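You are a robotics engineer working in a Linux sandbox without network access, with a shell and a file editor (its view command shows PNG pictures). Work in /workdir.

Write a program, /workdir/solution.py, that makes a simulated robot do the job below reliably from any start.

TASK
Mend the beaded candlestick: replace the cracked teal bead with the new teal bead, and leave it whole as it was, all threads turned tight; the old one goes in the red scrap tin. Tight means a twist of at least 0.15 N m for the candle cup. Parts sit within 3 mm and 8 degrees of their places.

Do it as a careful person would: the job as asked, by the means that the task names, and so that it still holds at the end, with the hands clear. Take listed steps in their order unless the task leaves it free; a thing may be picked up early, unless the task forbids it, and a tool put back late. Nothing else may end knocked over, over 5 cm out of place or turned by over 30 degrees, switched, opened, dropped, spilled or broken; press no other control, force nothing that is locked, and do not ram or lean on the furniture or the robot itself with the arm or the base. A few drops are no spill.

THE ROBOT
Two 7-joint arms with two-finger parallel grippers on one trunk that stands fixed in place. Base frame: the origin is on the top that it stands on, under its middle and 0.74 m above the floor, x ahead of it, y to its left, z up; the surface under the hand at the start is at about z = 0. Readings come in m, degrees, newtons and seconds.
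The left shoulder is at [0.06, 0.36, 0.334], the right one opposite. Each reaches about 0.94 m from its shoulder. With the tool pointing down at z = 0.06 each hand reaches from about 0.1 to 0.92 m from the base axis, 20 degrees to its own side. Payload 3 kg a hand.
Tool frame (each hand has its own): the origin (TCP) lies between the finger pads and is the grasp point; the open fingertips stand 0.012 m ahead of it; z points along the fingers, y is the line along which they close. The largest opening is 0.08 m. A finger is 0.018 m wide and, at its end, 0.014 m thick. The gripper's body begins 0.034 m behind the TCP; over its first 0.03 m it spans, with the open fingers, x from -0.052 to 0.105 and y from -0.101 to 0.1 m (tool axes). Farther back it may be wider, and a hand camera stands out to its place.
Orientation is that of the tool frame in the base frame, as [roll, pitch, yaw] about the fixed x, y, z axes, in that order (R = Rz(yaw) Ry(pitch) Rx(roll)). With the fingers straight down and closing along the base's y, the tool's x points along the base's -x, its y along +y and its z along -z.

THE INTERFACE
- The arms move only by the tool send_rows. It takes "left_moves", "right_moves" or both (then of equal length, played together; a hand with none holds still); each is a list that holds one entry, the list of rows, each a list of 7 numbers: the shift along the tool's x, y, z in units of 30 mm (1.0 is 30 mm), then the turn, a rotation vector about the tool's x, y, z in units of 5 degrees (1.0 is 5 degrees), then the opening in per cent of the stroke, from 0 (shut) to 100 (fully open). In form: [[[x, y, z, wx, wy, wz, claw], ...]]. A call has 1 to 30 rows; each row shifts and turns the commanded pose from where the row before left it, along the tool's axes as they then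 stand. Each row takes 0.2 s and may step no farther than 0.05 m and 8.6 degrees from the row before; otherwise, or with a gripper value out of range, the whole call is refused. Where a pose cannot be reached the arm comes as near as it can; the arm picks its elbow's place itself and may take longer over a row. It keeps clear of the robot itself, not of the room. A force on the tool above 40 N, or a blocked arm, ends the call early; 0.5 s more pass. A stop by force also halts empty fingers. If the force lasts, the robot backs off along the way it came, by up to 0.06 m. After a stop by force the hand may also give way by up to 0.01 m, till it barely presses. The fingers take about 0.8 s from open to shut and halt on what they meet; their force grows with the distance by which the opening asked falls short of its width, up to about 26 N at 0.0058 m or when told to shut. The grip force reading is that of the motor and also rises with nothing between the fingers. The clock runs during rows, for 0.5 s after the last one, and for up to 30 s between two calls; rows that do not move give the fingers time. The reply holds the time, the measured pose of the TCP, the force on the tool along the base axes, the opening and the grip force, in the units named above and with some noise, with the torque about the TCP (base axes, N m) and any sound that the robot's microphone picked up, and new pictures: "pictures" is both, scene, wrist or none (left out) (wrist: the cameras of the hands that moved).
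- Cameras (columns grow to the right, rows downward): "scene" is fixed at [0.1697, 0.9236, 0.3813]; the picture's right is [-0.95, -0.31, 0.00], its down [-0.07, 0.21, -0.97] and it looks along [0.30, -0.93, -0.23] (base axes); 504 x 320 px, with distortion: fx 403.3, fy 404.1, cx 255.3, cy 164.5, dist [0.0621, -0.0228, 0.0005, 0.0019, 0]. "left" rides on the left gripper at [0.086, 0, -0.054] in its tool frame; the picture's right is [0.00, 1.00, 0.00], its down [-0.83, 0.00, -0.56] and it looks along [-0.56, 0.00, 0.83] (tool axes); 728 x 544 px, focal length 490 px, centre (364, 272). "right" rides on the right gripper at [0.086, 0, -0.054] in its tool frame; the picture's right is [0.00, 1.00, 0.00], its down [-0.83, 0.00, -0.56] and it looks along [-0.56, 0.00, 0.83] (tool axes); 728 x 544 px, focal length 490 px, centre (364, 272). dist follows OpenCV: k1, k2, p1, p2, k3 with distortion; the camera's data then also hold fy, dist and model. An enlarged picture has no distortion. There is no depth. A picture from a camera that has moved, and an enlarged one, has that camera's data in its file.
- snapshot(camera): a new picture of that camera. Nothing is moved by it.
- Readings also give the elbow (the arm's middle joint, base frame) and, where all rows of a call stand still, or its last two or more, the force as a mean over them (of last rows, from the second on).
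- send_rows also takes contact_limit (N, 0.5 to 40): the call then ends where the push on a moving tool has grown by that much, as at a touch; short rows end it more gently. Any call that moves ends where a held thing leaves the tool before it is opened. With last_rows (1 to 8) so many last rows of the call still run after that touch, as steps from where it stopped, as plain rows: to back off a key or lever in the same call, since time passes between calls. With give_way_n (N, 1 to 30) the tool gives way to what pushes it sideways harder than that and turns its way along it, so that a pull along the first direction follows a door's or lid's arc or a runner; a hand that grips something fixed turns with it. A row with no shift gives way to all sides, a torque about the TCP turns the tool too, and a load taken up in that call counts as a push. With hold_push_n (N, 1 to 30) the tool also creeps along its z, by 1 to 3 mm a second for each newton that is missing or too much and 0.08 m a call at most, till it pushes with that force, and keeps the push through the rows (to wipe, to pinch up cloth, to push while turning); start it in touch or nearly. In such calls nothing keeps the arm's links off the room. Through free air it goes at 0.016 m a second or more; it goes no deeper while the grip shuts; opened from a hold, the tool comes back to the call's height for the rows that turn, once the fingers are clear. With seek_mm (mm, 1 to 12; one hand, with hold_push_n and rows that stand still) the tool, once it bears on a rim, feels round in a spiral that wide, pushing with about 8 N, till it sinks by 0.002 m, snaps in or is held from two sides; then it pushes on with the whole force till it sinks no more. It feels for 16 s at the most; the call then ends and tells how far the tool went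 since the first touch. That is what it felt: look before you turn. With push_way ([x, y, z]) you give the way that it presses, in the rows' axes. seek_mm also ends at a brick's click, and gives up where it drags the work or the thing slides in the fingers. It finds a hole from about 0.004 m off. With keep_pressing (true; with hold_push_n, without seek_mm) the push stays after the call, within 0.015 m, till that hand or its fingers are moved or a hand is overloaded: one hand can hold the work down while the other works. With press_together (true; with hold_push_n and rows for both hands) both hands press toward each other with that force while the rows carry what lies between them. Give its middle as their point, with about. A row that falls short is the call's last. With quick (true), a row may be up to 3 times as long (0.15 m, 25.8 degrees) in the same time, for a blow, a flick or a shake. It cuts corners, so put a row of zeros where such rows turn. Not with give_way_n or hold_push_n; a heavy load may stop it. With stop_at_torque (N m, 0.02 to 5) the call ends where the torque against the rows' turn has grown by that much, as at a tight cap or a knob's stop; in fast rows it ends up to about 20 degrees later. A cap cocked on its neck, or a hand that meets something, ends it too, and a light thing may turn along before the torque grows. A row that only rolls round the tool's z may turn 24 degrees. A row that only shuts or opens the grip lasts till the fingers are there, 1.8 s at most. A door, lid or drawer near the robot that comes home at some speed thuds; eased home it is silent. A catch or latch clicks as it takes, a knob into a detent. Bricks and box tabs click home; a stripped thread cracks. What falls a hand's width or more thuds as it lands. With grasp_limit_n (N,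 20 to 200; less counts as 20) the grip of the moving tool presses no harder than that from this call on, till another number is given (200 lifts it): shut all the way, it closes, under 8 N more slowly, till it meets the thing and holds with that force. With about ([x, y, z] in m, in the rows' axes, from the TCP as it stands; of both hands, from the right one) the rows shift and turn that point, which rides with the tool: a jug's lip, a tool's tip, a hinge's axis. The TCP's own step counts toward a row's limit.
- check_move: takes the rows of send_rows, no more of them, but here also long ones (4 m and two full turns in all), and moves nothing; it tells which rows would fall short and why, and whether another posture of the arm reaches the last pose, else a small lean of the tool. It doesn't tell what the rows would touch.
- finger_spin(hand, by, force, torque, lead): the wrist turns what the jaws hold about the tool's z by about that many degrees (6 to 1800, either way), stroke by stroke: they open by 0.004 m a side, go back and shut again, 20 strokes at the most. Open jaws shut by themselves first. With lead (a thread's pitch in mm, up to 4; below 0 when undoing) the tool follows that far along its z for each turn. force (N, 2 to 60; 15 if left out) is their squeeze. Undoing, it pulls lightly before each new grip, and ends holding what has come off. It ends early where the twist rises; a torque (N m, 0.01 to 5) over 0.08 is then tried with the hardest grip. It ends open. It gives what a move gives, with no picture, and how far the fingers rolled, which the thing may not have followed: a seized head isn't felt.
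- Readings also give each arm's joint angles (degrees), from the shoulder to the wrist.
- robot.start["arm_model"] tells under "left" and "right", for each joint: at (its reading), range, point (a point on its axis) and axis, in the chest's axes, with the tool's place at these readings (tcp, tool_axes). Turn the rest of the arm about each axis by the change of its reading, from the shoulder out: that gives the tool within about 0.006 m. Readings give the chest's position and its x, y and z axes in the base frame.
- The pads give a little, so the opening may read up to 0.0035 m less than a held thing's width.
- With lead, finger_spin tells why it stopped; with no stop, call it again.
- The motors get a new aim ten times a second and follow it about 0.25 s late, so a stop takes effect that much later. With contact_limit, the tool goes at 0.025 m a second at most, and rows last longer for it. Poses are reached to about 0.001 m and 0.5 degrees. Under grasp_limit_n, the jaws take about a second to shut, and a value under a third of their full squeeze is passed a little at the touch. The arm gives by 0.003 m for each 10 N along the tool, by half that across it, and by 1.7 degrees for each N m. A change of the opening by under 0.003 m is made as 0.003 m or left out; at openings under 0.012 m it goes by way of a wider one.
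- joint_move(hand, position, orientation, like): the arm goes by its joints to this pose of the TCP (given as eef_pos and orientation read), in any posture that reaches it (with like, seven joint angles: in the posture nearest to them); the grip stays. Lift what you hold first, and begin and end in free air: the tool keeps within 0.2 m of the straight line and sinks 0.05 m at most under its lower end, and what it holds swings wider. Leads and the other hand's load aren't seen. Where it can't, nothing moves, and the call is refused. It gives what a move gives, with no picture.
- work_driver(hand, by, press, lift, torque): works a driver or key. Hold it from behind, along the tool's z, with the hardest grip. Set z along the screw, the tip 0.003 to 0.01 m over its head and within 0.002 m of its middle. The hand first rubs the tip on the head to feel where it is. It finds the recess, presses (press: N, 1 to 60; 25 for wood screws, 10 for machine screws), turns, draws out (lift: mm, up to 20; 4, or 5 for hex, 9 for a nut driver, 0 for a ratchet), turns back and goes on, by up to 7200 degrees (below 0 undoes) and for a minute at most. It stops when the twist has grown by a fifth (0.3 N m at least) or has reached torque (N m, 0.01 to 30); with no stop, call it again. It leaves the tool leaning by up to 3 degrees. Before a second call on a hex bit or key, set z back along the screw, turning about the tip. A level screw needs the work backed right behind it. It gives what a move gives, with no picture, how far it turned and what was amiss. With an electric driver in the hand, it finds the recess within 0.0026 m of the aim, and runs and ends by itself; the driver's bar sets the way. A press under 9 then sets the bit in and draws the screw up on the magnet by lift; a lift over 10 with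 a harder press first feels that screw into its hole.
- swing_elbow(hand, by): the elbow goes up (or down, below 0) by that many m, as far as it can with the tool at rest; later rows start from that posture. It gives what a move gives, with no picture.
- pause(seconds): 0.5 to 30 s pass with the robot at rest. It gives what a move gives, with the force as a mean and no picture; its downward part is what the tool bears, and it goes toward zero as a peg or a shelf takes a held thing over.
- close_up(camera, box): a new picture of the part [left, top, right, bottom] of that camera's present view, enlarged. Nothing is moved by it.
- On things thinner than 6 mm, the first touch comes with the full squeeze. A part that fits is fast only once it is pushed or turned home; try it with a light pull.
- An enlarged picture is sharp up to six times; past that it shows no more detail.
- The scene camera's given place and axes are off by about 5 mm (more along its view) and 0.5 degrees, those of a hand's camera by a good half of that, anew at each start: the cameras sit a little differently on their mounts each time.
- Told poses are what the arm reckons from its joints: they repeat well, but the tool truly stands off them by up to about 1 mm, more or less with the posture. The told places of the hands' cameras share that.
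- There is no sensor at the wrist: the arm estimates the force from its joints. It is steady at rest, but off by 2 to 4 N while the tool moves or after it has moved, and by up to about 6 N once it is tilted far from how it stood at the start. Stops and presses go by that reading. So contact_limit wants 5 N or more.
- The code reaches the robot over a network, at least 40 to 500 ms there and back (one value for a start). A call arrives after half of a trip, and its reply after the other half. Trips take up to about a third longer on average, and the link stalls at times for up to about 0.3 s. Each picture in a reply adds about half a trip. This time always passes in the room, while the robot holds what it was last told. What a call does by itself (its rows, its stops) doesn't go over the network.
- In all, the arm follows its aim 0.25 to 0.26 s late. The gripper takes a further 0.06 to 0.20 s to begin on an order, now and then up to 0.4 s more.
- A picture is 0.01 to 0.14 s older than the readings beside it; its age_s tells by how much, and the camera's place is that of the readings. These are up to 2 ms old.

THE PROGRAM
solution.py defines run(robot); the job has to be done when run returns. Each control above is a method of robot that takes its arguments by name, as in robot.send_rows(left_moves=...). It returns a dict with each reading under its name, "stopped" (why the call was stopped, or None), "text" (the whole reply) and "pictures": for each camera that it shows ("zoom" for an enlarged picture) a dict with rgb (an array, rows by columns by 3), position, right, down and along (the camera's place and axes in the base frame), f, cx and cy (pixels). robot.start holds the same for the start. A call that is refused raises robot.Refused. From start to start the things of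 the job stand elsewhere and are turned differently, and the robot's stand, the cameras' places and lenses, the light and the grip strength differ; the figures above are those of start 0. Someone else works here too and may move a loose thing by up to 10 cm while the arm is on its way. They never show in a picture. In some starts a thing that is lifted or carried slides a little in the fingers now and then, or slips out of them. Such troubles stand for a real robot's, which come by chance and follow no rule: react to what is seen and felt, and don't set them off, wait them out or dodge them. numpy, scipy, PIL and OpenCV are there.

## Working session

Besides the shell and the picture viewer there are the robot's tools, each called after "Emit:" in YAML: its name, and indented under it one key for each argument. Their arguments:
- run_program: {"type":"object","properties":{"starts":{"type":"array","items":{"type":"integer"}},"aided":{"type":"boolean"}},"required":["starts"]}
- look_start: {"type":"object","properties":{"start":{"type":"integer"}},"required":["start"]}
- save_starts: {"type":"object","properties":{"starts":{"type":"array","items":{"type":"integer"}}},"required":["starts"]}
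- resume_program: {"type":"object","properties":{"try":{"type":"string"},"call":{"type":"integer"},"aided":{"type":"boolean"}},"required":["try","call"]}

Start 0 reads:
time_s: 0.0
left_eef_pos: [0.4243, 0.4219, 0.3761]
left_orientation: [-180.0, 0.0, -180.0]
left_force: [0.0, 0.0, 0.0]
left_wrist_torque: [0.0, 0.0, 0.0]
left_opening: 0.0801
left_finger_force: 0.1
left_joint angles: [-7.7, -33.8, -1.7, 144.6, -1.0, 69.1, -8.7]
left_elbow: [-0.046, 0.3479, 0.643]
right_eef_pos: [0.532, -0.005, 0.3335]
right_orientation: [-180.0, 0.0, -179.9]
right_force: [0.0, 0.0, 0.0]
right_wrist_torque: [0.0, 0.0, 0.0]
right_opening: 0.0801
right_finger_force: 0.0
right_joint angles: [32.3, 7.3, 4.9, 109.1, -0.7, 63.6, 37.3]
right_elbow: [0.1592, -0.2888, 0.637]
chest position: [0.0, 0.0001, 0.334]
chest axes: [[1.0, 0.0, 0.0], [0.0, 1.0, 0.0], [0.0, 0.0, 1.0]]
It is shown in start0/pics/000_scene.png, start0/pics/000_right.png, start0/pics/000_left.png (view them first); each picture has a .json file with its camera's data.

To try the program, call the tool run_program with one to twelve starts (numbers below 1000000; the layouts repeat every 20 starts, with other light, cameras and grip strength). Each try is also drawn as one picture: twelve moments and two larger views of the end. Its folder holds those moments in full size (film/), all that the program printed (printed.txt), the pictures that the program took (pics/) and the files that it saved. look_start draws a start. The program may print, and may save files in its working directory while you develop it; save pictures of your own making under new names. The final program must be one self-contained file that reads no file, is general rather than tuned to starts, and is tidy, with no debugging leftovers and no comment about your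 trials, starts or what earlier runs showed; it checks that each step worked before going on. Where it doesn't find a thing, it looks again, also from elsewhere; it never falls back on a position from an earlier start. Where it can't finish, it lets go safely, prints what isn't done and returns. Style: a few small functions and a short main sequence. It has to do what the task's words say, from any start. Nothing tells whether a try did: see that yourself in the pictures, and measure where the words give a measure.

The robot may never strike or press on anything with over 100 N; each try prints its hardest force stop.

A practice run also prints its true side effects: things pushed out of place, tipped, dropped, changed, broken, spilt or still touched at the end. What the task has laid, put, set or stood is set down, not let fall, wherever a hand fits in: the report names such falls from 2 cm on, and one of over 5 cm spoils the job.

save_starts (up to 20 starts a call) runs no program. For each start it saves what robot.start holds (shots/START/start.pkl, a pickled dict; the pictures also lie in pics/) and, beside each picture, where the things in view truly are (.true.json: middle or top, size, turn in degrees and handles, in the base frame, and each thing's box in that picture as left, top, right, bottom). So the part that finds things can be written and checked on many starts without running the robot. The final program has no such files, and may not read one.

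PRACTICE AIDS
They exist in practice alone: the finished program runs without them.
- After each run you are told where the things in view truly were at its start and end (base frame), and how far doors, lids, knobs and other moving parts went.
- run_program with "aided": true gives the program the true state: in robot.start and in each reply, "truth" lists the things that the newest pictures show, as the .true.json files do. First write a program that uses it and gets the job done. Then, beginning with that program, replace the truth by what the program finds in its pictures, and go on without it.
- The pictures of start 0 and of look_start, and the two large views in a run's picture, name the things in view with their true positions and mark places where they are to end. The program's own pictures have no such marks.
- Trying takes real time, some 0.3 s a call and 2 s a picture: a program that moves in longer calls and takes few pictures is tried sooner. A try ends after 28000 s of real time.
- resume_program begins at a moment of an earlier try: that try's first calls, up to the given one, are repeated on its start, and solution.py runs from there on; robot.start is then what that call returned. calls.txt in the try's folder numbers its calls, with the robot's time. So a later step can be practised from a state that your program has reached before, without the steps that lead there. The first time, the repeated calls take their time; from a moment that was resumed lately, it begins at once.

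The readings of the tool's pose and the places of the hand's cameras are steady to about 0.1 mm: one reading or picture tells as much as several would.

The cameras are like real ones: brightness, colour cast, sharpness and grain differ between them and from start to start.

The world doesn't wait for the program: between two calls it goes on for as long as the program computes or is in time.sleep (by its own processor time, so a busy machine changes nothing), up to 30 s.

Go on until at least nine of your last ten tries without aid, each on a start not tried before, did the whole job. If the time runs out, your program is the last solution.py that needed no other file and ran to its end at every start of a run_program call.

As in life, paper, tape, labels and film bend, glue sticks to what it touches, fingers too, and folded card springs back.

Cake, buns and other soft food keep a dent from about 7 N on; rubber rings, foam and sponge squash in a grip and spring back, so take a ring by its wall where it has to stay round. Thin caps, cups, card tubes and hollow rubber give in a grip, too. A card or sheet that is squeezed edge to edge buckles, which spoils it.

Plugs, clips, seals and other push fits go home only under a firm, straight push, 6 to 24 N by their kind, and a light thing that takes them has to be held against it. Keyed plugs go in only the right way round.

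```bash
cd /workdir; ls -laR . | head -50; cat start0/pics/*.json
```

```text
.:
total 16
drwxr-xr-x  4 agent agent 4096 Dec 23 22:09 .
drwxr-xr-x 22 root  root  4096 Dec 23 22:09 ..
drwxr-xr-x  2 agent agent 4096 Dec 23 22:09 pics
drwxr-xr-x  3 agent agent 4096 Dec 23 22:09 start0

./pics:
total 8
drwxr-xr-x 2 agent agent 4096 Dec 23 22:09 .
drwxr-xr-x 4 agent agent 4096 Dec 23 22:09 ..

./start0:
total 12
drwxr-xr-x 3 agent agent 4096 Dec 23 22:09 .
drwxr-xr-x 4 agent agent 4096 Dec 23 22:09 ..
drwxr-xr-x 2 agent agent 4096 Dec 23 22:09 pics

./start0/pics:
total 1276
drwxr-xr-x 2 agent agent   4096 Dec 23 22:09 .
drwxr-xr-x 3 agent agent   4096 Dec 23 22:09 ..
-rw-r--r-- 1 agent agent    196 Jan  1  1970 000_left.json
-rw-r--r-- 1 agent agent 517273 Jan  1  1970 000_left.png
-rw-r--r-- 1 agent agent    197 Jan  1  1970 000_right.json
-rw-r--r-- 1 agent agent 508275 Jan  1  1970 000_right.png
-rw-r--r-- 1 agent agent    272 Jan  1  1970 000_scene.json
-rw-r--r-- 1 agent agent 252828 Jan  1  1970 000_scene.png
{"position": [0.3385, 0.4211, 0.4306], "right": [0.0013, 1.0, -0.0025], "down": [0.8264, 0.0003, 0.5632], "along": [0.5632, -0.0029, -0.8264], "f": 489.8, "cx": 364.0, "cy": 272.0, "age_s": 0.055}{"position": [0.4463, -0.0056, 0.3877], "right": [-0.0006, 1.0, -0.002], "down": [0.8266, 0.0016, 0.5628], "along": [0.5628, -0.0013, -0.8266], "f": 489.8, "cx": 364.0, "cy": 272.0, "age_s": 0.043}{"position": [0.1697, 0.9236, 0.3813], "right": [-0.9505, -0.3109, 0.0], "down": [-0.07, 0.214, -0.9743], "along": [0.3029, -0.926, -0.2252], "f": 403.3, "cx": 255.3, "cy": 164.5, "fy": 404.1, "dist": [0.0621, -0.0228, 0.0005, 0.0019, 0], "model": "radial", "age_s": 0.04}
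```

View /workdir/start0/pics/000_scene.png

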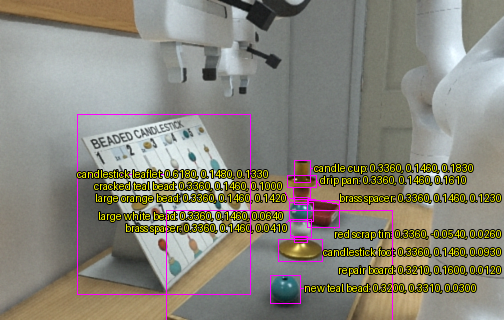

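View /workdir/start0/pics/000_right.png

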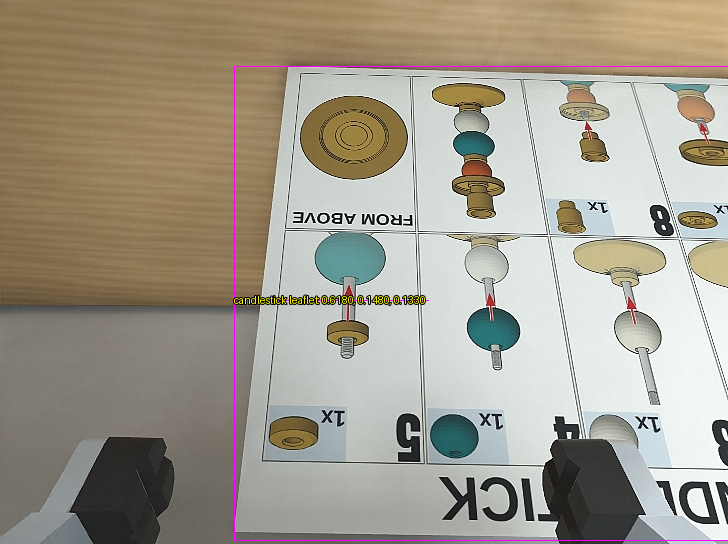

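View /workdir/start0/pics/000_left.png

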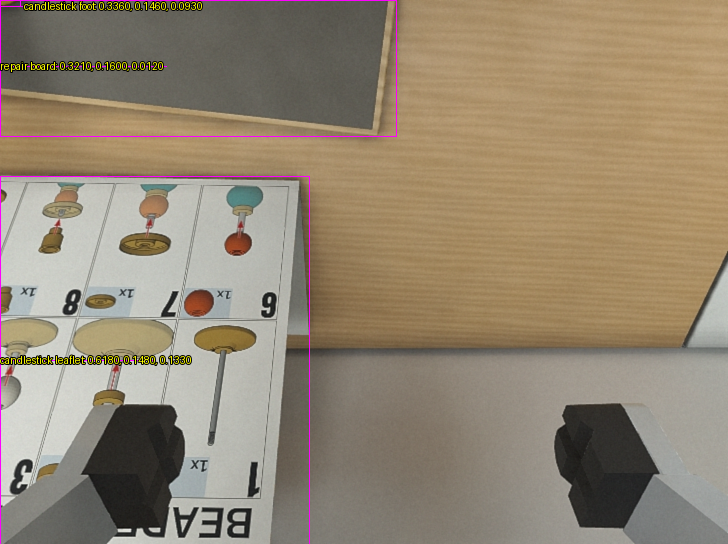

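Emit:
save_starts:
  starts: [0,1,2,3,4,5,6,7,8,9,10,11,12,13,14,15,16,17,18,19]

```text
shots/0: start.pkl, pics/000_scene.true.json, pics/000_right.true.json, pics/000_left.true.json
shots/1: start.pkl, pics/000_scene.true.json, pics/000_right.true.json, pics/000_left.true.json
shots/2: start.pkl, pics/000_scene.true.json, pics/000_right.true.json, pics/000_left.true.json
shots/3: start.pkl, pics/000_scene.true.json, pics/000_right.true.json, pics/000_left.true.json
shots/4: start.pkl, pics/000_scene.true.json, pics/000_right.true.json, pics/000_left.true.json
shots/5: start.pkl, pics/000_scene.true.json, pics/000_right.true.json, pics/000_left.true.json
shots/6: start.pkl, pics/000_scene.true.json, pics/000_right.true.json, pics/000_left.true.json
shots/7: start.pkl, pics/000_scene.true.json, pics/000_right.true.json, pics/000_left.true.json
shots/8: start.pkl, pics/000_scene.true.json, pics/000_right.true.json, pics/000_left.true.json
shots/9: start.pkl, pics/000_scene.true.json, pics/000_right.true.json, pics/000_left.true.json
shots/10: start.pkl, pics/000_scene.true.json, pics/000_right.true.json, pics/000_left.true.json
shots/11: start.pkl, pics/000_scene.true.json, pics/000_right.true.json, pics/000_left.true.json
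shots/12: start.pkl, pics/000_scene.true.json, pics/000_right.true.json, pics/000_left.true.json
shots/13: start.pkl, pics/000_scene.true.json, pics/000_right.true.json, pics/000_left.true.json
shots/14: start.pkl, pics/000_scene.true.json, pics/000_right.true.json, pics/000_left.true.json
shots/15: start.pkl, pics/000_scene.true.json, pics/000_right.true.json, pics/000_left.true.json
shots/16: start.pkl, pics/000_scene.true.json, pics/000_right.true.json, pics/000_left.true.json
shots/17: start.pkl, pics/000_scene.true.json, pics/000_right.true.json, pics/000_left.true.json
shots/18: start.pkl, pics/000_scene.true.json, pics/000_right.true.json, pics/000_left.true.json
shots/19: start.pkl, pics/000_scene.true.json, pics/000_right.true.json, pics/000_left.true.json
```

Emit:
look_start:
  start: 1

```text
time_s: 0.0
left_eef_pos: [0.6094, 0.1949, 0.4174]
left_orientation: [180.0, 0.0, 180.0]
left_force: [0.0, 0.0, 0.0]
left_wrist_torque: [0.0, 0.0, 0.0]
left_opening: 0.08
left_finger_force: 0.1
left_joint angles: [11.9, 2.0, 4.9, 103.4, -0.2, 74.6, 16.8]
left_elbow: [0.1499, 0.334, 0.6469]
right_eef_pos: [0.5108, -0.3242, 0.4108]
right_orientation: [180.0, 0.0, -180.0]
right_force: [0.0, 0.0, 0.0]
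right_wrist_torque: [0.0, 0.0, 0.0]
right_opening: 0.08
right_finger_force: 0.1
right_joint angles: [-0.6, -19.3, 4.5, 127.5, 1.6, 71.8, 3.2]
right_elbow: [0.0328, -0.353, 0.659]
chest position: [0.0, 0.0, 0.3341]
chest axes: [[1.0, 0.0, 0.0], [0.0, 1.0, 0.0], [0.0, 0.0, 1.0]]
pictures: runs/002_start1/pics/000_scene.png, runs/002_start1/pics/000_right.png, runs/002_start1/pics/000_left.png
```

```bash
cd /workdir; cat shots/0/pics/000_scene.true.json; echo; python3 -c "
import pickle
s=pickle.load(open('shots/0/start.pkl','rb'))
for k,v in s.items():
    if k=='pictures':
        for c,p in v.items(): print(c,{a:(b if a!='rgb' else b.shape) for a,b in p.items()})
    else: print(k,repr(v))
"; nproc; free -g; python3 -c "import cv2,scipy,numpy;print(cv2.__version__,scipy.__version__,numpy.__version__)"; pip list 2>/dev/null
```

```text
{"time_s": 0.0, "things": [{"name": "candlestick foot", "centre": [0.336, 0.146, 0.093], "size": [0.09, 0.09, 0.163], "yaw": -118.0, "tilt": 0, "foot_top_z": [0.012, 0.175], "box": [278, 239, 322, 261]}, {"name": "brass spacer", "centre": [0.336, 0.146, 0.041], "size": [0.026, 0.026, 0.01], "yaw": -118.0, "tilt": 0, "foot_top_z": [0.036, 0.046], "box": [294, 236, 307, 242]}, {"name": "large white bead", "centre": [0.336, 0.146, 0.064], "size": [0.042, 0.042, 0.036], "yaw": -118.0, "tilt": 0, "foot_top_z": [0.046, 0.082], "box": [290, 219, 311, 237]}, {"name": "new teal bead", "centre": [0.32, 0.331, 0.03], "size": [0.048, 0.048, 0.036], "yaw": -97.0, "tilt": 0, "foot_top_z": [0.012, 0.048], "box": [270, 275, 300, 303]}, {"name": "brass spacer", "centre": [0.336, 0.146, 0.123], "size": [0.026, 0.026, 0.01], "yaw": -118.0, "tilt": 0, "foot_top_z": [0.118, 0.128], "box": [294, 197, 308, 204]}, {"name": "large orange bead", "centre": [0.336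, 0.146, 0.142], "size": [0.034, 0.034, 0.028], "yaw": -118.0, "tilt": 0, "foot_top_z": [0.128, 0.156], "box": [293, 187, 310, 199]}, {"name": "drip pan", "centre": [0.336, 0.146, 0.161], "size": [0.058, 0.058, 0.011], "yaw": -118.0, "tilt": 0, "foot_top_z": [0.156, 0.167], "box": [287, 175, 316, 187]}, {"name": "candle cup", "centre": [0.336, 0.146, 0.183], "size": [0.029, 0.029, 0.038], "yaw": -118.0, "tilt": 0, "foot_top_z": [0.164, 0.202], "box": [294, 160, 310, 182]}, {"name": "cracked teal bead", "centre": [0.336, 0.146, 0.1], "size": [0.048, 0.048, 0.036], "yaw": -118.0, "tilt": 0, "foot_top_z": [0.082, 0.118], "box": [289, 202, 313, 221]}, {"name": "candlestick leaflet", "centre": [0.618, 0.148, 0.133], "size": [0.42, 0.193, 0.265], "yaw": -91.0, "tilt": 0, "foot_top_z": [0.0, 0.265], "box": [77, 114, 250, 294]}, {"name": "red scrap tin", "centre": [0.336, -0.054, 0.026], "size": [0.11, 0.09, 0.028], "yaw": -97.0, "tilt": 0, "foot_top_z": [0.012, 0.04], "box": [307, 200, 339, 227]}, {"name": "repair board", "centre": [0.321, 0.16, 0.012], "size": [0.58, 0.26, 0.024], "yaw": -97.0, "tilt": 0, "foot_top_z": [0.0, 0.024], "box": [166, 210, 392, 331]}]}
stopped None
text 'time_s: 0.0\nleft_eef_pos: [0.4243, 0.4219, 0.3761]\nleft_orientation: [-180.0, 0.0, -180.0]\nleft_force: [0.0, 0.0, 0.0]\nleft_wrist_torque: [0.0, 0.0, 0.0]\nleft_opening: 0.0801\nleft_finger_force: 0.1\nleft_joint angles: [-7.7, -33.8, -1.7, 144.6, -1.0, 69.1, -8.7]\nleft_elbow: [-0.046, 0.3479, 0.643]\nright_eef_pos: [0.532, -0.005, 0.3335]\nright_orientation: [-180.0, 0.0, -179.9]\nright_force: [0.0, 0.0, 0.0]\nright_wrist_torque: [0.0, 0.0, 0.0]\nright_opening: 0.0801\nright_finger_force: 0.0\nright_joint angles: [32.3, 7.3, 4.9, 109.1, -0.7, 63.6, 37.3]\nright_elbow: [0.1592, -0.2888, 0.637]\nchest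 position: [0.0, 0.0001, 0.334]\nchest axes: [[1.0, 0.0, 0.0], [0.0, 1.0, 0.0], [0.0, 0.0, 1.0]]'
time_s 0.0
left_eef_pos [0.4243, 0.4219, 0.3761]
left_orientation [-180.0, 0.0, -180.0]
left_force [0.0, 0.0, 0.0]
left_wrist_torque [0.0, 0.0, 0.0]
left_opening 0.0801
left_finger_force 0.1
left_joint angles [-7.7, -33.8, -1.7, 144.6, -1.0, 69.1, -8.7]
left_elbow [-0.046, 0.3479, 0.643]
right_eef_pos [0.532, -0.005, 0.3335]
right_orientation [-180.0, 0.0, -179.9]
right_force [0.0, 0.0, 0.0]
right_wrist_torque [0.0, 0.0, 0.0]
right_opening 0.0801
right_finger_force 0.0
right_joint angles [32.3, 7.3, 4.9, 109.1, -0.7, 63.6, 37.3]
right_elbow [0.1592, -0.2888, 0.637]
chest position [0.0, 0.0001, 0.334]
chest axes [[1.0, 0.0, 0.0], [0.0, 1.0, 0.0], [0.0, 0.0, 1.0]]
scene {'position': array([0.1697, 0.9236, 0.3813]), 'right': array([-0.9505, -0.3109,  0.    ]), 'down': array([-0.07  ,  0.214 , -0.9743]), 'along': array([ 0.3029, -0.926 , -0.2252]), 'f': 403.3, 'cx': 255.3, 'cy': 164.5, 'fy': 404.1, 'dist': array([ 0.0621, -0.0228,  0.0005,  0.0019,  0.    ]), 'model': 'radial', 'age_s': 0.04, 'rgb': (320, 504, 3)}
right {'position': array([ 0.4463, -0.0056,  0.3877]), 'right': array([-6.e-04,  1.e+00, -2.e-03]), 'down': array([0.8266, 0.0016, 0.5628]), 'along': array([ 0.5628, -0.0013, -0.8266]), 'f': 489.8, 'cx': 364.0, 'cy': 272.0, 'age_s': 0.043, 'rgb': (544, 728, 3)}
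left {'position': array([0.3385, 0.4211, 0.4306]), 'right': array([ 0.0013,  1.    , -0.0025]), 'down': array([8.264e-01, 3.000e-04, 5.632e-01]), 'along': array([ 0.5632, -0.0029, -0.8264]), 'f': 489.8, 'cx': 364.0, 'cy': 272.0, 'age_s': 0.055, 'rgb': (544, 728, 3)}
arm_model {'left': {'at': [-7.68, -33.76, -1.67, 144.59, -0.98, 69.14, -8.74], 'range': [[-164.0, 164.0], [-99.0, 99.0], [-164.0, 164.0], [6.0, 174.0], [-164.0, 164.0], [-33.0, 179.0], [-209.0, 119.0]], 'point': [[0.06, 0.36, 0.0], [0.06, 0.36, 0.0], [-0.114, 0.3365, 0.2627], [-0.0464, 0.3481, 0.3086], [0.3371, 0.4083, 0.2491], [0.3371, 0.4083, 0.2491], [0.4241, 0.4217, 0.1421]], 'axis': [[0.0, 0.0, -1.0], [-0.1337, 0.991, 0.0], [0.5508, 0.0743, -0.8314], [-0.1577, 0.9874, -0.0162], [-0.9238, -0.1417, 0.3557], [-0.1517, 0.9884, -0.0002], [-0.0004, 0.0001, 1.0]], 'slides': [False, False, False, False, False, False, False], 'tcp': [0.4242, 0.4217, 0.0421], 'tool_axes': [[-1.0, 0.0002, -0.0004], [0.0002, 1.0, -0.0001], [0.0004, -0.0001, -1.0]]}, 'right': {'at': [32.27, 7.3, 4.88, 109.09, -0.7, 63.6, 37.35], 'range': [[-164.0, 164.0], [-99.0, 99.0], [-164.0, 164.0], [6.0, 174.0], [-164.0, 164.0], [-33.0, 179.0], [-209.0, 119.0]], 'point': [[0.06, -0.36, 0.0], [0.06, -0.36, 0.0], [0.094, -0.3386, 0.3135], [0.1592, -0.2891, 0.303], [0.4621, -0.0586, 0.2064], [0.4621, -0.0586, 0.2064], [0.5321, -0.0051, 0.0995]], 'axis': [[0.0, 0.0, 1.0], [-0.5339, 0.8456, 0.0], [0.1075, 0.0679, 0.9919], [-0.6033, 0.7974, 0.0108], [0.7116, 0.5444, -0.4441], [-0.6077, 0.7942, -0.0002], [0.0006, 0.0002, -1.0]], 'slides': [False, False, False, False, False, False, False], 'tcp': [0.5321, -0.005, -0.0005], 'tool_axes': [[-1.0, -0.0013, -0.0006], [-0.0013, 1.0, 0.0002], [0.0006, 0.0002, -1.0]]}}
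2
               total        used        free      shared  buff/cache   available
Mem:               3           0           3           0           0           3
Swap:              0           0           0
4.12.0 1.16.1 2.3.5
```

```bash
cd /workdir; python3 -c "
from PIL import Image
import numpy as np
for j in range(2):
    W=Image.new('RGB',(504*3,320*4))
    for i in range(12 if j==0 else 8):
        W.paste(Image.open(f'shots/{i+12*j}/pics/000_scene.png'),((i%3)*504,(i//3)*320))
    W.save(f'pics/scenes{j}.png')
"
```

```text
(no output)
```

View /workdir/pics/scenes0.png

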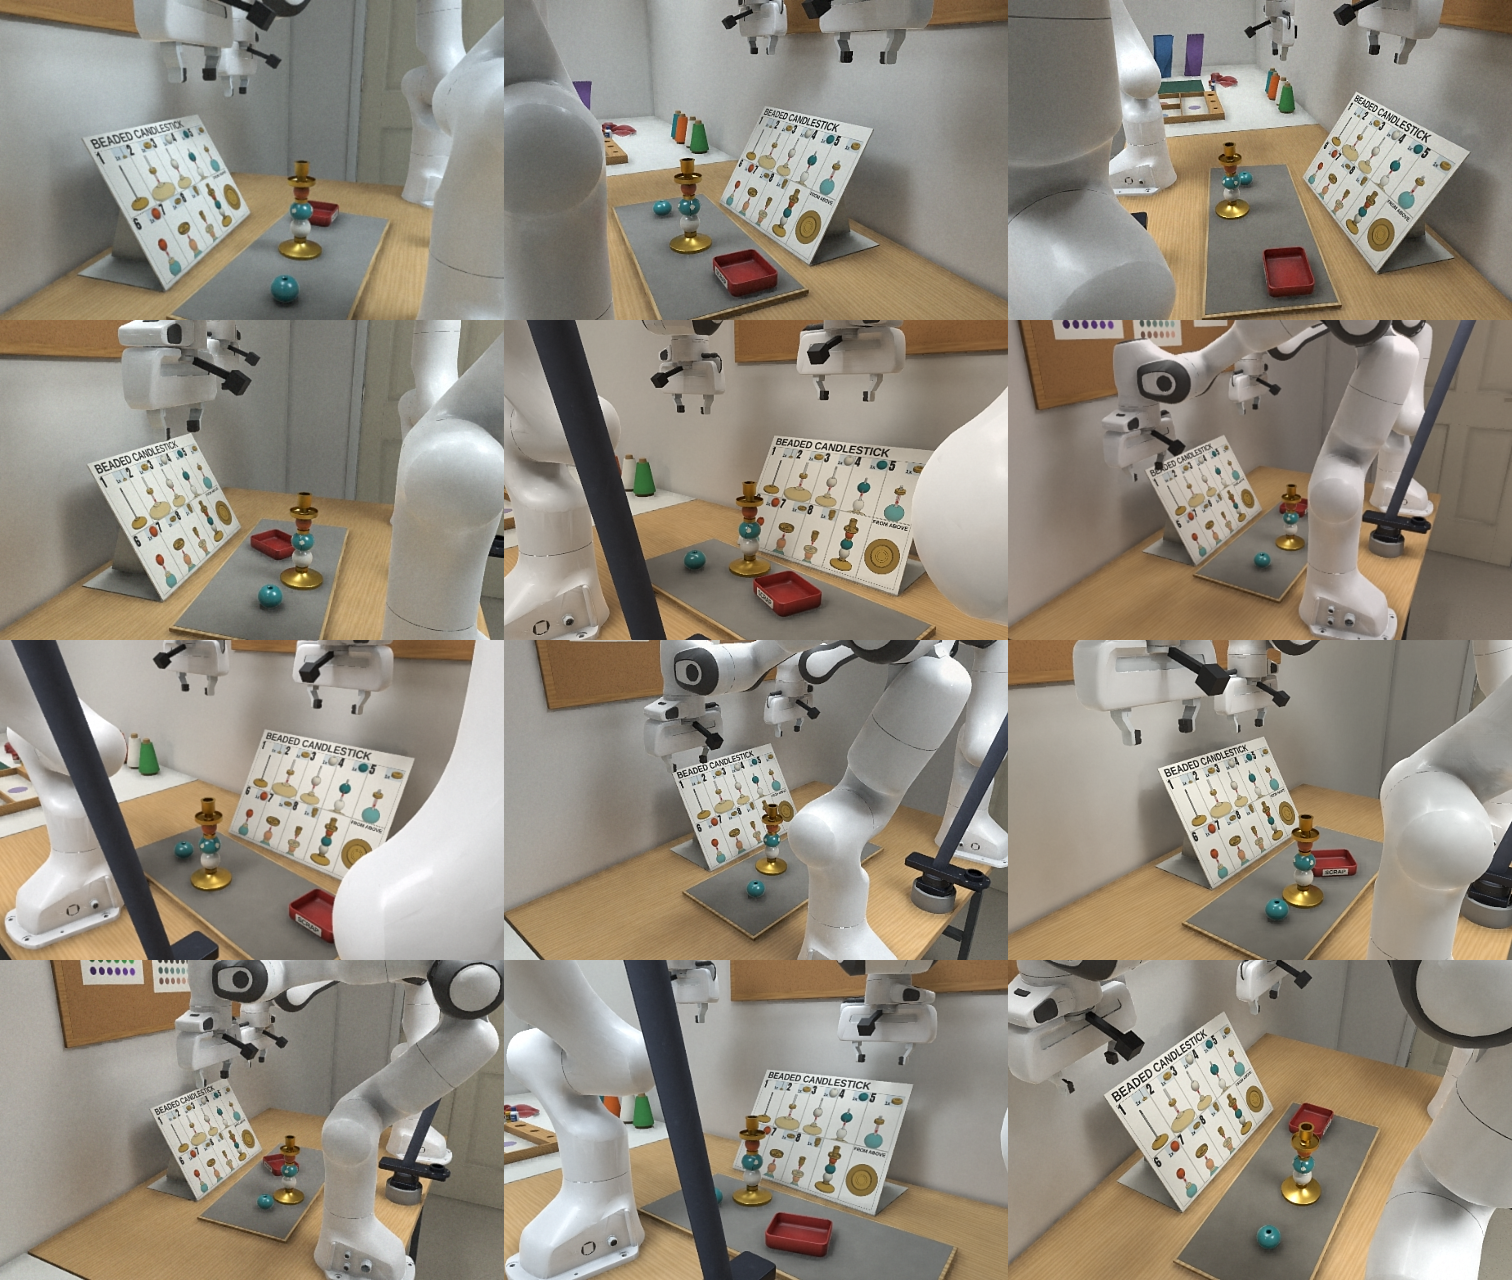

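View /workdir/pics/scenes1.png

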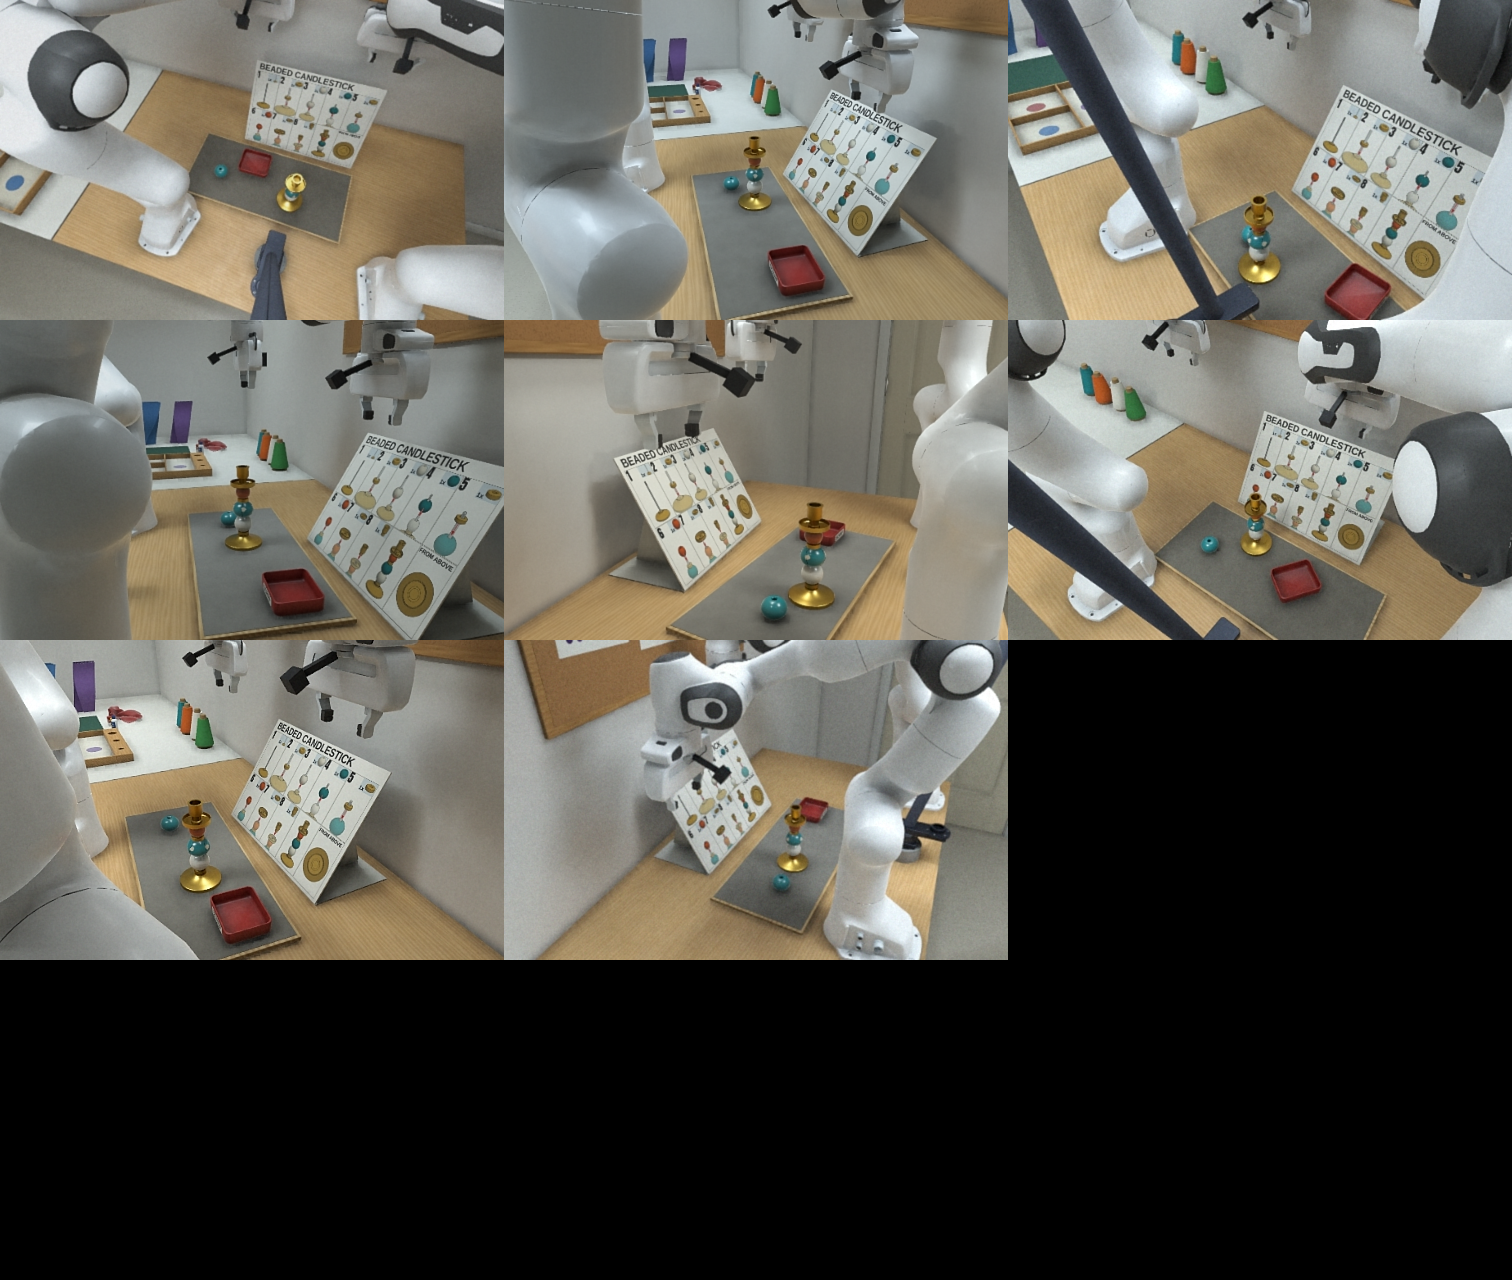

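```bash
cd /workdir; python3 -c "
import json,pickle
for i in range(20):
    s=pickle.load(open(f'shots/{i}/start.pkl','rb'))
    T={}
    for c in ['scene','left','right']:
        for t in json.load(open(f'shots/{i}/pics/000_{c}.true.json'))['things']:
            T[(t['name'],tuple(t['centre']))]=t
    print(i,'L',s['left_eef_pos'],'R',s['right_eef_pos'],'cam',s['pictures']['scene']['position'])
    st=[t for t in T.values() if t['name'] not in ('new teal bead','candlestick leaflet','red scrap tin','repair board')]
    st.sort(key=lambda t:t['foot_top_z'][0])
    print('   ',st[0]['centre'][:2],' | '.join(f\"{t['name']} d{int(t['size'][0]*1000)} {int(round(t['foot_top_z'][0]*1000))}-{int(round(t['foot_top_z'][1]*1000))}\" for t in st))
    print('   ',' | '.join(f\"{t['name']} {t['centre']} {t['size']} {t['yaw']}\" for t in T.values() if t not in st))
"
```

```text
0 L [0.4243, 0.4219, 0.3761] R [0.532, -0.005, 0.3335] cam [0.1697 0.9236 0.3813]
    [0.336, 0.146] candlestick foot d90 12-175 | brass spacer d26 36-46 | large white bead d42 46-82 | cracked teal bead d48 82-118 | brass spacer d26 118-128 | large orange bead d34 128-156 | drip pan d58 156-167 | candle cup d29 164-202
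    new teal bead [0.32, 0.331, 0.03] [0.048, 0.048, 0.036] -97.0 | candlestick leaflet [0.618, 0.148, 0.133] [0.42, 0.193, 0.265] -91.0 | red scrap tin [0.336, -0.054, 0.026] [0.11, 0.09, 0.028] -97.0 | repair board [0.321, 0.16, 0.012] [0.58, 0.26, 0.024] -97.0Traceback (most recent call last):
  File "<string>", line 8, in <module>
    T[(t['name'],tuple(t['centre']))]=t
                       ~^^^^^^^^^^
KeyError: 'centre'
```

```bash
cd /workdir; python3 -c "
import json,pickle
for i in range(20):
    s=pickle.load(open(f'shots/{i}/start.pkl','rb'))
    T={}
    for c in ['scene','left','right']:
        for t in json.load(open(f'shots/{i}/pics/000_{c}.true.json'))['things']:
            if 'centre' not in t:
                if i==1: print(t)
                continue
            T[(t['name'],tuple(t['centre']))]=t
    print(i,'L',s['left_eef_pos'],'R',s['right_eef_pos'],'cam',s['pictures']['scene']['position'], s['chest position'], s['arm_model']['left']['point'][0], s['arm_model']['right']['point'][0])
    st=[t for t in T.values() if t['name'] not in ('new teal bead','candlestick leaflet','red scrap tin','repair board')]
    st.sort(key=lambda t:t['foot_top_z'][0])
    print('   ',st[0]['centre'][:2],st[0]['yaw'],' | '.join(f\"{t['name'].split()[-2][:3]} d{int(t['size'][0]*1000)} {int(round(t['foot_top_z'][0]*1000))}-{int(round(t['foot_top_z'][1]*1000))}\" for t in st))
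    print('   ',' | '.join(f\"{t['name'].split()[-1]} {t['centre']} {t['yaw']}\" for t in T.values() if t not in st), [t['size'] for t in T.values() if t['name'] in ('red scrap tin','repair board')])
"
```

```text
0 L [0.4243, 0.4219, 0.3761] R [0.532, -0.005, 0.3335] cam [0.1697 0.9236 0.3813] [0.0, 0.0001, 0.334] [0.06, 0.36, 0.0] [0.06, -0.36, 0.0]
    [0.336, 0.146] -118.0 can d90 12-175 | bra d26 36-46 | whi d42 46-82 | tea d48 82-118 | bra d26 118-128 | ora d34 128-156 | dri d58 156-167 | can d29 164-202
    bead [0.32, 0.331, 0.03] -97.0 | leaflet [0.618, 0.148, 0.133] -91.0 | tin [0.336, -0.054, 0.026] -97.0 | board [0.321, 0.16, 0.012] -97.0 [[0.11, 0.09, 0.028], [0.58, 0.26, 0.024]]
{'name': 'scrap tin', 'top': [0.364, -0.2, 0.016], 'size': [0.104, 0.084], 'yaw': -92.0}
{'name': 'scrap tin', 'top': [0.364, -0.2, 0.016], 'size': [0.104, 0.084], 'yaw': -92.0}
{'name': 'scrap tin', 'top': [0.364, -0.2, 0.016], 'size': [0.104, 0.084], 'yaw': -92.0}
1 L [0.6094, 0.1949, 0.4174] R [0.5108, -0.3242, 0.4108] cam [ 0.059  -0.8485  0.4224] [0.0, 0.0, 0.3341] [0.06, 0.36, 0.0] [0.06, -0.36, 0.0]
    [0.323, -0.018] -113.0 can d90 12-175 | bra d26 36-46 | whi d42 46-82 | tea d48 82-118 | bra d26 118-128 | ora d34 128-156 | dri d58 156-167 | can d29 164-202
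    bead [0.317, 0.182, 0.03] -92.0 | leaflet [0.593, 0.015, 0.133] -87.0 | tin [0.364, -0.2, 0.026] -92.0 [[0.11, 0.09, 0.028]]
2 L [0.4875, 0.4622, 0.3446] R [0.5533, -0.0365, 0.4292] cam [ 0.1707 -0.6455  0.545 ] [0.0, -0.0001, 0.334] [0.06, 0.36, 0.0] [0.06, -0.36, 0.0]
    [0.272, 0.123] -88.0 can d90 12-175 | bra d26 36-46 | whi d42 46-82 | tea d48 82-118 | bra d26 118-128 | ora d34 128-156 | dri d58 156-167 | can d29 164-202
    bead [0.329, 0.249, 0.03] -97.0 | leaflet [0.619, 0.052, 0.133] -88.0 []
3 L [0.4231, 0.3671, 0.3598] R [0.573, -0.1103, 0.397] cam [0.1073 0.9161 0.4491] [0.0, -0.0, 0.3341] [0.06, 0.36, 0.0] [0.06, -0.36, 0.0]
    [0.289, 0.11] -86.0 can d90 12-175 | bra d26 36-46 | whi d42 46-82 | tea d48 82-118 | bra d26 118-128 | ora d34 128-156 | dri d58 156-167 | can d29 164-202
    bead [0.322, 0.226, 0.03] -87.0 | leaflet [0.622, 0.062, 0.133] -90.0 | tin [0.383, -0.02, 0.026] -33.0 [[0.11, 0.09, 0.028]]
4 L [0.4655, 0.4845, 0.3409] R [0.4797, 0.0729, 0.3815] cam [-0.2311 -0.3267  0.3955] [0.0001, 0.0, 0.3339] [0.06, 0.36, 0.0] [0.06, -0.36, 0.0]
    [0.405, 0.243] -77.0 can d90 12-175 | bra d26 36-46 | whi d42 46-82 | tea d48 82-118 | bra d26 118-128 | ora d34 128-156 | dri d58 156-167 | can d29 164-202
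    bead [0.331, 0.335, 0.03] -94.0 | leaflet [0.609, 0.173, 0.133] -89.0 | tin [0.349, 0.102, 0.026] -111.0 | board [0.339, 0.164, 0.012] -94.0 [[0.11, 0.09, 0.028], [0.58, 0.26, 0.024]]
5 L [0.4864, 0.4635, 0.324] R [0.4837, -0.0409, 0.3782] cam [-0.1695  1.1904  0.6561] [-0.0, 0.0001, 0.3339] [0.06, 0.36, 0.0] [0.06, -0.36, 0.0]
    [0.263, 0.116] -88.0 can d90 12-175 | bra d26 36-46 | whi d42 46-82 | tea d48 82-118 | bra d26 118-128 | ora d34 128-156 | dri d58 156-167 | can d29 164-202
    bead [0.283, 0.266, 0.03] -91.0 | leaflet [0.552, 0.127, 0.133] -90.0 | tin [0.337, -0.115, 0.026] -91.0 | board [0.301, 0.095, 0.012] -91.0 [[0.11, 0.09, 0.028], [0.58, 0.26, 0.024]]
6 L [0.4204, 0.4404, 0.387] R [0.4786, 0.0789, 0.3834] cam [-0.237  -0.3944  0.5236] [-0.0, 0.0001, 0.334] [0.06, 0.36, 0.0] [0.06, -0.36, 0.0]
    [0.267, 0.227] -108.0 can d90 12-175 | bra d26 36-46 | whi d42 46-82 | tea d48 82-118 | bra d26 118-128 | ora d34 128-156 | dri d58 156-167 | can d29 164-202
    bead [0.289, 0.352, 0.03] -94.0 | leaflet [0.568, 0.18, 0.133] -88.0 | tin [0.325, -0.031, 0.026] -94.0 | board [0.298, 0.181, 0.012] -94.0 [[0.11, 0.09, 0.028], [0.58, 0.26, 0.024]]
7 L [0.4665, 0.3813, 0.3553] R [0.5454, -0.0856, 0.3372] cam [-0.2904  0.9725  0.6605] [0.0, -0.0001, 0.3342] [0.06, 0.36, 0.0] [0.06, -0.36, 0.0]
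    [0.39, 0.168] -104.0 can d90 12-175 | bra d26 36-46 | whi d42 46-82 | tea d48 82-118 | bra d26 118-128 | ora d34 128-156 | dri d58 156-167 | can d29 164-202
    bead [0.332, 0.296, 0.03] -91.0 | leaflet [0.603, 0.082, 0.133] -90.0 | board [0.348, 0.126, 0.012] -91.0 [[0.58, 0.26, 0.024]]
8 L [0.3676, 0.5176, 0.4314] R [0.5538, 0.0831, 0.351] cam [-0.0608  0.9125  0.5475] [0.0, -0.0, 0.3341] [0.06, 0.36, 0.0] [0.06, -0.36, 0.0]
    [0.331, 0.184] -133.0 can d90 12-175 | bra d26 36-46 | whi d42 46-82 | tea d48 82-118 | bra d26 118-128 | ora d34 128-156 | dri d58 156-167 | can d29 164-202
    bead [0.338, 0.278, 0.03] -89.0 | leaflet [0.617, 0.056, 0.133] -90.0 | board [0.361, 0.108, 0.012] -89.0 | tin [0.339, 0.035, 0.026] -139.0 [[0.58, 0.26, 0.024], [0.11, 0.09, 0.028]]
9 L [0.3658, 0.4283, 0.4155] R [0.4844, 0.0267, 0.367] cam [-0.1719  1.2005  0.6479] [0.0001, 0.0001, 0.334] [0.06, 0.36, 0.0] [0.06, -0.36, 0.0]
    [0.285, 0.184] -90.0 can d90 12-175 | bra d26 36-46 | whi d42 46-82 | tea d48 82-118 | bra d26 118-128 | ora d34 128-156 | dri d58 156-167 | can d29 164-202
    bead [0.319, 0.268, 0.03] -87.0 | leaflet [0.617, 0.111, 0.133] -88.0 | tin [0.391, 0.022, 0.026] 141.0 | board [0.349, 0.099, 0.012] -87.0 [[0.11, 0.09, 0.028], [0.58, 0.26, 0.024]]
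10 L [0.4088, 0.5005, 0.4067] R [0.5576, 0.0499, 0.3245] cam [-0.2791 -0.2785  0.3989] [0.0001, -0.0001, 0.334] [0.06, 0.36, 0.0] [0.06, -0.36, 0.0]
    [0.354, 0.244] -55.0 can d90 12-175 | bra d26 36-46 | whi d42 46-82 | tea d48 82-118 | bra d26 118-128 | ora d34 128-156 | dri d58 156-167 | can d29 164-202
    bead [0.274, 0.292, 0.03] -88.0 | leaflet [0.571, 0.207, 0.133] -92.0 | board [0.299, 0.123, 0.012] -88.0 | tin [0.271, 0.065, 0.026] 111.0 [[0.58, 0.26, 0.024], [0.11, 0.09, 0.028]]
11 L [0.571, 0.3681, 0.4014] R [0.5315, -0.1183, 0.3299] cam [0.0879 0.7309 0.7549] [-0.0, -0.0001, 0.3342] [0.06, 0.36, 0.0] [0.06, -0.36, 0.0]
    [0.315, 0.112] -71.0 can d90 12-175 | bra d26 36-46 | whi d42 46-82 | tea d48 82-118 | bra d26 118-128 | ora d34 128-156 | dri d58 156-167 | can d29 164-202
    bead [0.317, 0.267, 0.03] -89.0 | leaflet [0.611, 0.072, 0.133] -91.0 | tin [0.386, -0.111, 0.026] -89.0 | board [0.341, 0.098, 0.012] -89.0 [[0.11, 0.09, 0.028], [0.58, 0.26, 0.024]]
12 L [0.5317, 0.2247, 0.4132] R [0.4997, -0.1441, 0.4137] cam [-0.0988  0.0199  0.8896] [0.0001, -0.0, 0.3341] [0.06, 0.36, 0.0] [0.06, -0.36, 0.0]
    [0.215, -0.008] -93.0 can d90 12-175 | whi d42 46-82 | tea d48 82-118 | dri d58 156-167 | can d29 164-202
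    bead [0.236, 0.256, 0.03] -91.0 | leaflet [0.503, 0.015, 0.133] -90.0 []
13 L [0.5749, 0.3685, 0.4119] R [0.5583, -0.0414, 0.3315] cam [ 0.1425 -0.6961  0.5491] [-0.0001, -0.0002, 0.3339] [0.06, 0.36, 0.0] [0.06, -0.36, 0.0]
    [0.362, 0.13] -123.0 can d90 12-175 | bra d26 36-46 | whi d42 46-82 | tea d48 82-118 | bra d26 118-128 | ora d34 128-156 | dri d58 156-167 | can d29 164-202
    bead [0.316, 0.22, 0.03] -91.0 | leaflet [0.607, 0.081, 0.133] -86.0 | tin [0.369, -0.161, 0.026] -91.0 | board [0.333, 0.05, 0.012] -91.0 [[0.11, 0.09, 0.028], [0.58, 0.26, 0.024]]
14 L [0.4792, 0.471, 0.3285] R [0.5363, -0.001, 0.3682] cam [-0.177  -0.3941  0.7244] [-0.0, 0.0002, 0.334] [0.06, 0.36, 0.0] [0.06, -0.36, 0.0]
    [0.156, 0.1] -119.0 can d90 12-175 | bra d26 36-46 | whi d42 46-82 | tea d48 82-118 | bra d26 118-128 | ora d34 128-156 | dri d58 156-167 | can d29 164-202
    bead [0.188, 0.174, 0.03] -91.0 | leaflet [0.477, 0.061, 0.133] -89.0 | tin [0.271, -0.072, 0.026] 13.0 [[0.11, 0.09, 0.028]]
15 L [0.4018, 0.39, 0.3784] R [0.5573, -0.055, 0.328] cam [ 0.1587 -0.7243  0.4058] [0.0001, -0.0001, 0.334] [0.06, 0.36, 0.0] [0.06, -0.36, 0.0]
    [0.333, 0.136] -120.0 can d90 12-175 | bra d26 36-46 | whi d42 46-82 | tea d48 82-118 | bra d26 118-128 | ora d34 128-156 | dri d58 156-167 | can d29 164-202
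    bead [0.32, 0.262, 0.03] -92.0 | leaflet [0.598, -0.065, 0.133] -89.0 | tin [0.368, -0.12, 0.026] -92.0 | board [0.334, 0.091, 0.012] -92.0 [[0.11, 0.09, 0.028], [0.58, 0.26, 0.024]]
16 L [0.4122, 0.4307, 0.3653] R [0.4855, -0.0081, 0.4164] cam [0.105  0.9161 0.4574] [-0.0, -0.0, 0.3338] [0.06, 0.36, 0.0] [0.06, -0.36, 0.0]
    [0.285, 0.174] -105.0 can d90 12-175 | bra d26 36-46 | whi d42 46-82 | tea d48 82-118 | bra d26 118-128 | ora d34 128-156 | dri d58 156-167 | can d29 164-202
    bead [0.33, 0.262, 0.03] -98.0 | leaflet [0.626, 0.024, 0.133] -90.0 | tin [0.334, -0.123, 0.026] -98.0 [[0.11, 0.09, 0.028]]
17 L [0.473, 0.4978, 0.4087] R [0.4851, -0.0032, 0.3778] cam [-0.156  -0.2475  0.8271] [-0.0, 0.0001, 0.3341] [0.06, 0.36, 0.0] [0.06, -0.36, 0.0]
    [0.323, 0.127] -100.0 can d90 12-175 | whi d42 46-82 | tea d48 82-118 | bra d26 118-128 | ora d34 128-156 | dri d58 156-167 | can d29 164-202
    bead [0.231, 0.221, 0.03] -88.0 | leaflet [0.526, 0.074, 0.133] -88.0 | tin [0.281, -0.031, 0.026] 145.0 | board [0.258, 0.052, 0.012] -88.0 [[0.11, 0.09, 0.028], [0.58, 0.26, 0.024]]
18 L [0.4892, 0.3987, 0.3555] R [0.4713, -0.1177, 0.391] cam [ 0.0853 -0.5838  0.5594] [0.0001, 0.0, 0.334] [0.06, 0.36, 0.0] [0.06, -0.36, 0.0]
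    [0.286, 0.08] -78.0 can d90 12-175 | bra d26 36-46 | whi d42 46-82 | tea d48 82-118 | bra d26 118-128 | ora d34 128-156 | dri d58 156-167 | can d29 164-202
    bead [0.284, 0.319, 0.03] -95.0 | leaflet [0.564, 0.125, 0.133] -89.0 | tin [0.314, -0.065, 0.026] -95.0 [[0.11, 0.09, 0.028]]
19 L [0.4381, 0.4631, 0.348] R [0.5352, 0.0942, 0.4102] cam [-0.0282  1.1308  0.8125] [0.0001, 0.0001, 0.334] [0.06, 0.36, 0.0] [0.06, -0.36, 0.0]
    [0.278, 0.194] -124.0 can d90 12-175 | bra d26 36-46 | whi d42 46-82 | tea d48 82-118 | bra d26 118-128 | ora d34 128-156 | dri d58 156-167 | can d29 164-202
    bead [0.271, 0.304, 0.03] -93.0 | leaflet [0.565, 0.119, 0.133] -92.0 []
```

View /workdir/runs/002_start1/pics/000_scene.png

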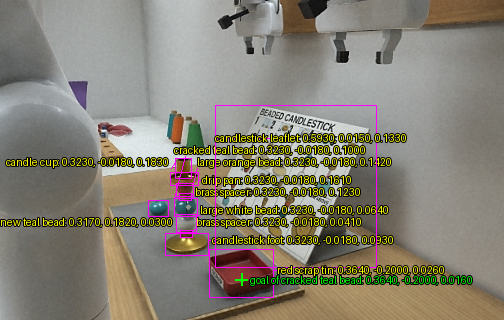

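```bash
cd /workdir; python3 -c "
import json,pickle
for i in range(20):
    T={}
    for c in ['scene','left','right']:
        for t in json.load(open(f'shots/{i}/pics/000_{c}.true.json'))['things']:
            if 'centre' not in t:
                T[t['name']]=t
    print(i,list(T.values()))
"; python3 -c "
from PIL import Image
W=Image.new('RGB',(364*5,272*4))
for i in range(10):
    for k,c in enumerate(['left','right']):
        j=i*2+k
        W.paste(Image.open(f'/workdir/shots/{i+8}/pics/000_{c}.png').resize((364,272)),((j%5)*364,(j//5)*272))
W.save('/workdir/pics/wr.png')
"
```

```text
0 []
1 [{'name': 'scrap tin', 'top': [0.364, -0.2, 0.016], 'size': [0.104, 0.084], 'yaw': -92.0}]
2 [{'name': 'scrap tin', 'top': [0.344, -0.136, 0.016], 'size': [0.104, 0.084], 'yaw': -97.0}]
3 [{'name': 'scrap tin', 'top': [0.383, -0.02, 0.016], 'size': [0.104, 0.084], 'yaw': -33.0}]
4 [{'name': 'scrap tin', 'top': [0.349, 0.102, 0.016], 'size': [0.104, 0.084], 'yaw': -111.0}]
5 [{'name': 'scrap tin', 'top': [0.337, -0.115, 0.016], 'size': [0.104, 0.084], 'yaw': -91.0}]
6 [{'name': 'scrap tin', 'top': [0.325, -0.031, 0.016], 'size': [0.104, 0.084], 'yaw': -94.0}]
7 []
8 [{'name': 'scrap tin', 'top': [0.339, 0.035, 0.016], 'size': [0.104, 0.084], 'yaw': -139.0}]
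9 [{'name': 'scrap tin', 'top': [0.391, 0.022, 0.016], 'size': [0.104, 0.084], 'yaw': 141.0}]
10 [{'name': 'scrap tin', 'top': [0.271, 0.065, 0.016], 'size': [0.104, 0.084], 'yaw': 111.0}]
11 []
12 [{'name': 'scrap tin', 'top': [0.307, 0.148, 0.016], 'size': [0.104, 0.084], 'yaw': 91.0}]
13 [{'name': 'scrap tin', 'top': [0.369, -0.161, 0.016], 'size': [0.104, 0.084], 'yaw': -91.0}]
14 [{'name': 'scrap tin', 'top': [0.271, -0.072, 0.016], 'size': [0.104, 0.084], 'yaw': 13.0}]
15 [{'name': 'scrap tin', 'top': [0.368, -0.12, 0.016], 'size': [0.104, 0.084], 'yaw': -92.0}]
16 []
17 [{'name': 'scrap tin', 'top': [0.281, -0.031, 0.016], 'size': [0.104, 0.084], 'yaw': 145.0}]
18 [{'name': 'scrap tin', 'top': [0.314, -0.065, 0.016], 'size': [0.104, 0.084], 'yaw': -95.0}]
19 [{'name': 'scrap tin', 'top': [0.312, -0.079, 0.016], 'size': [0.104, 0.084], 'yaw': -93.0}]
```

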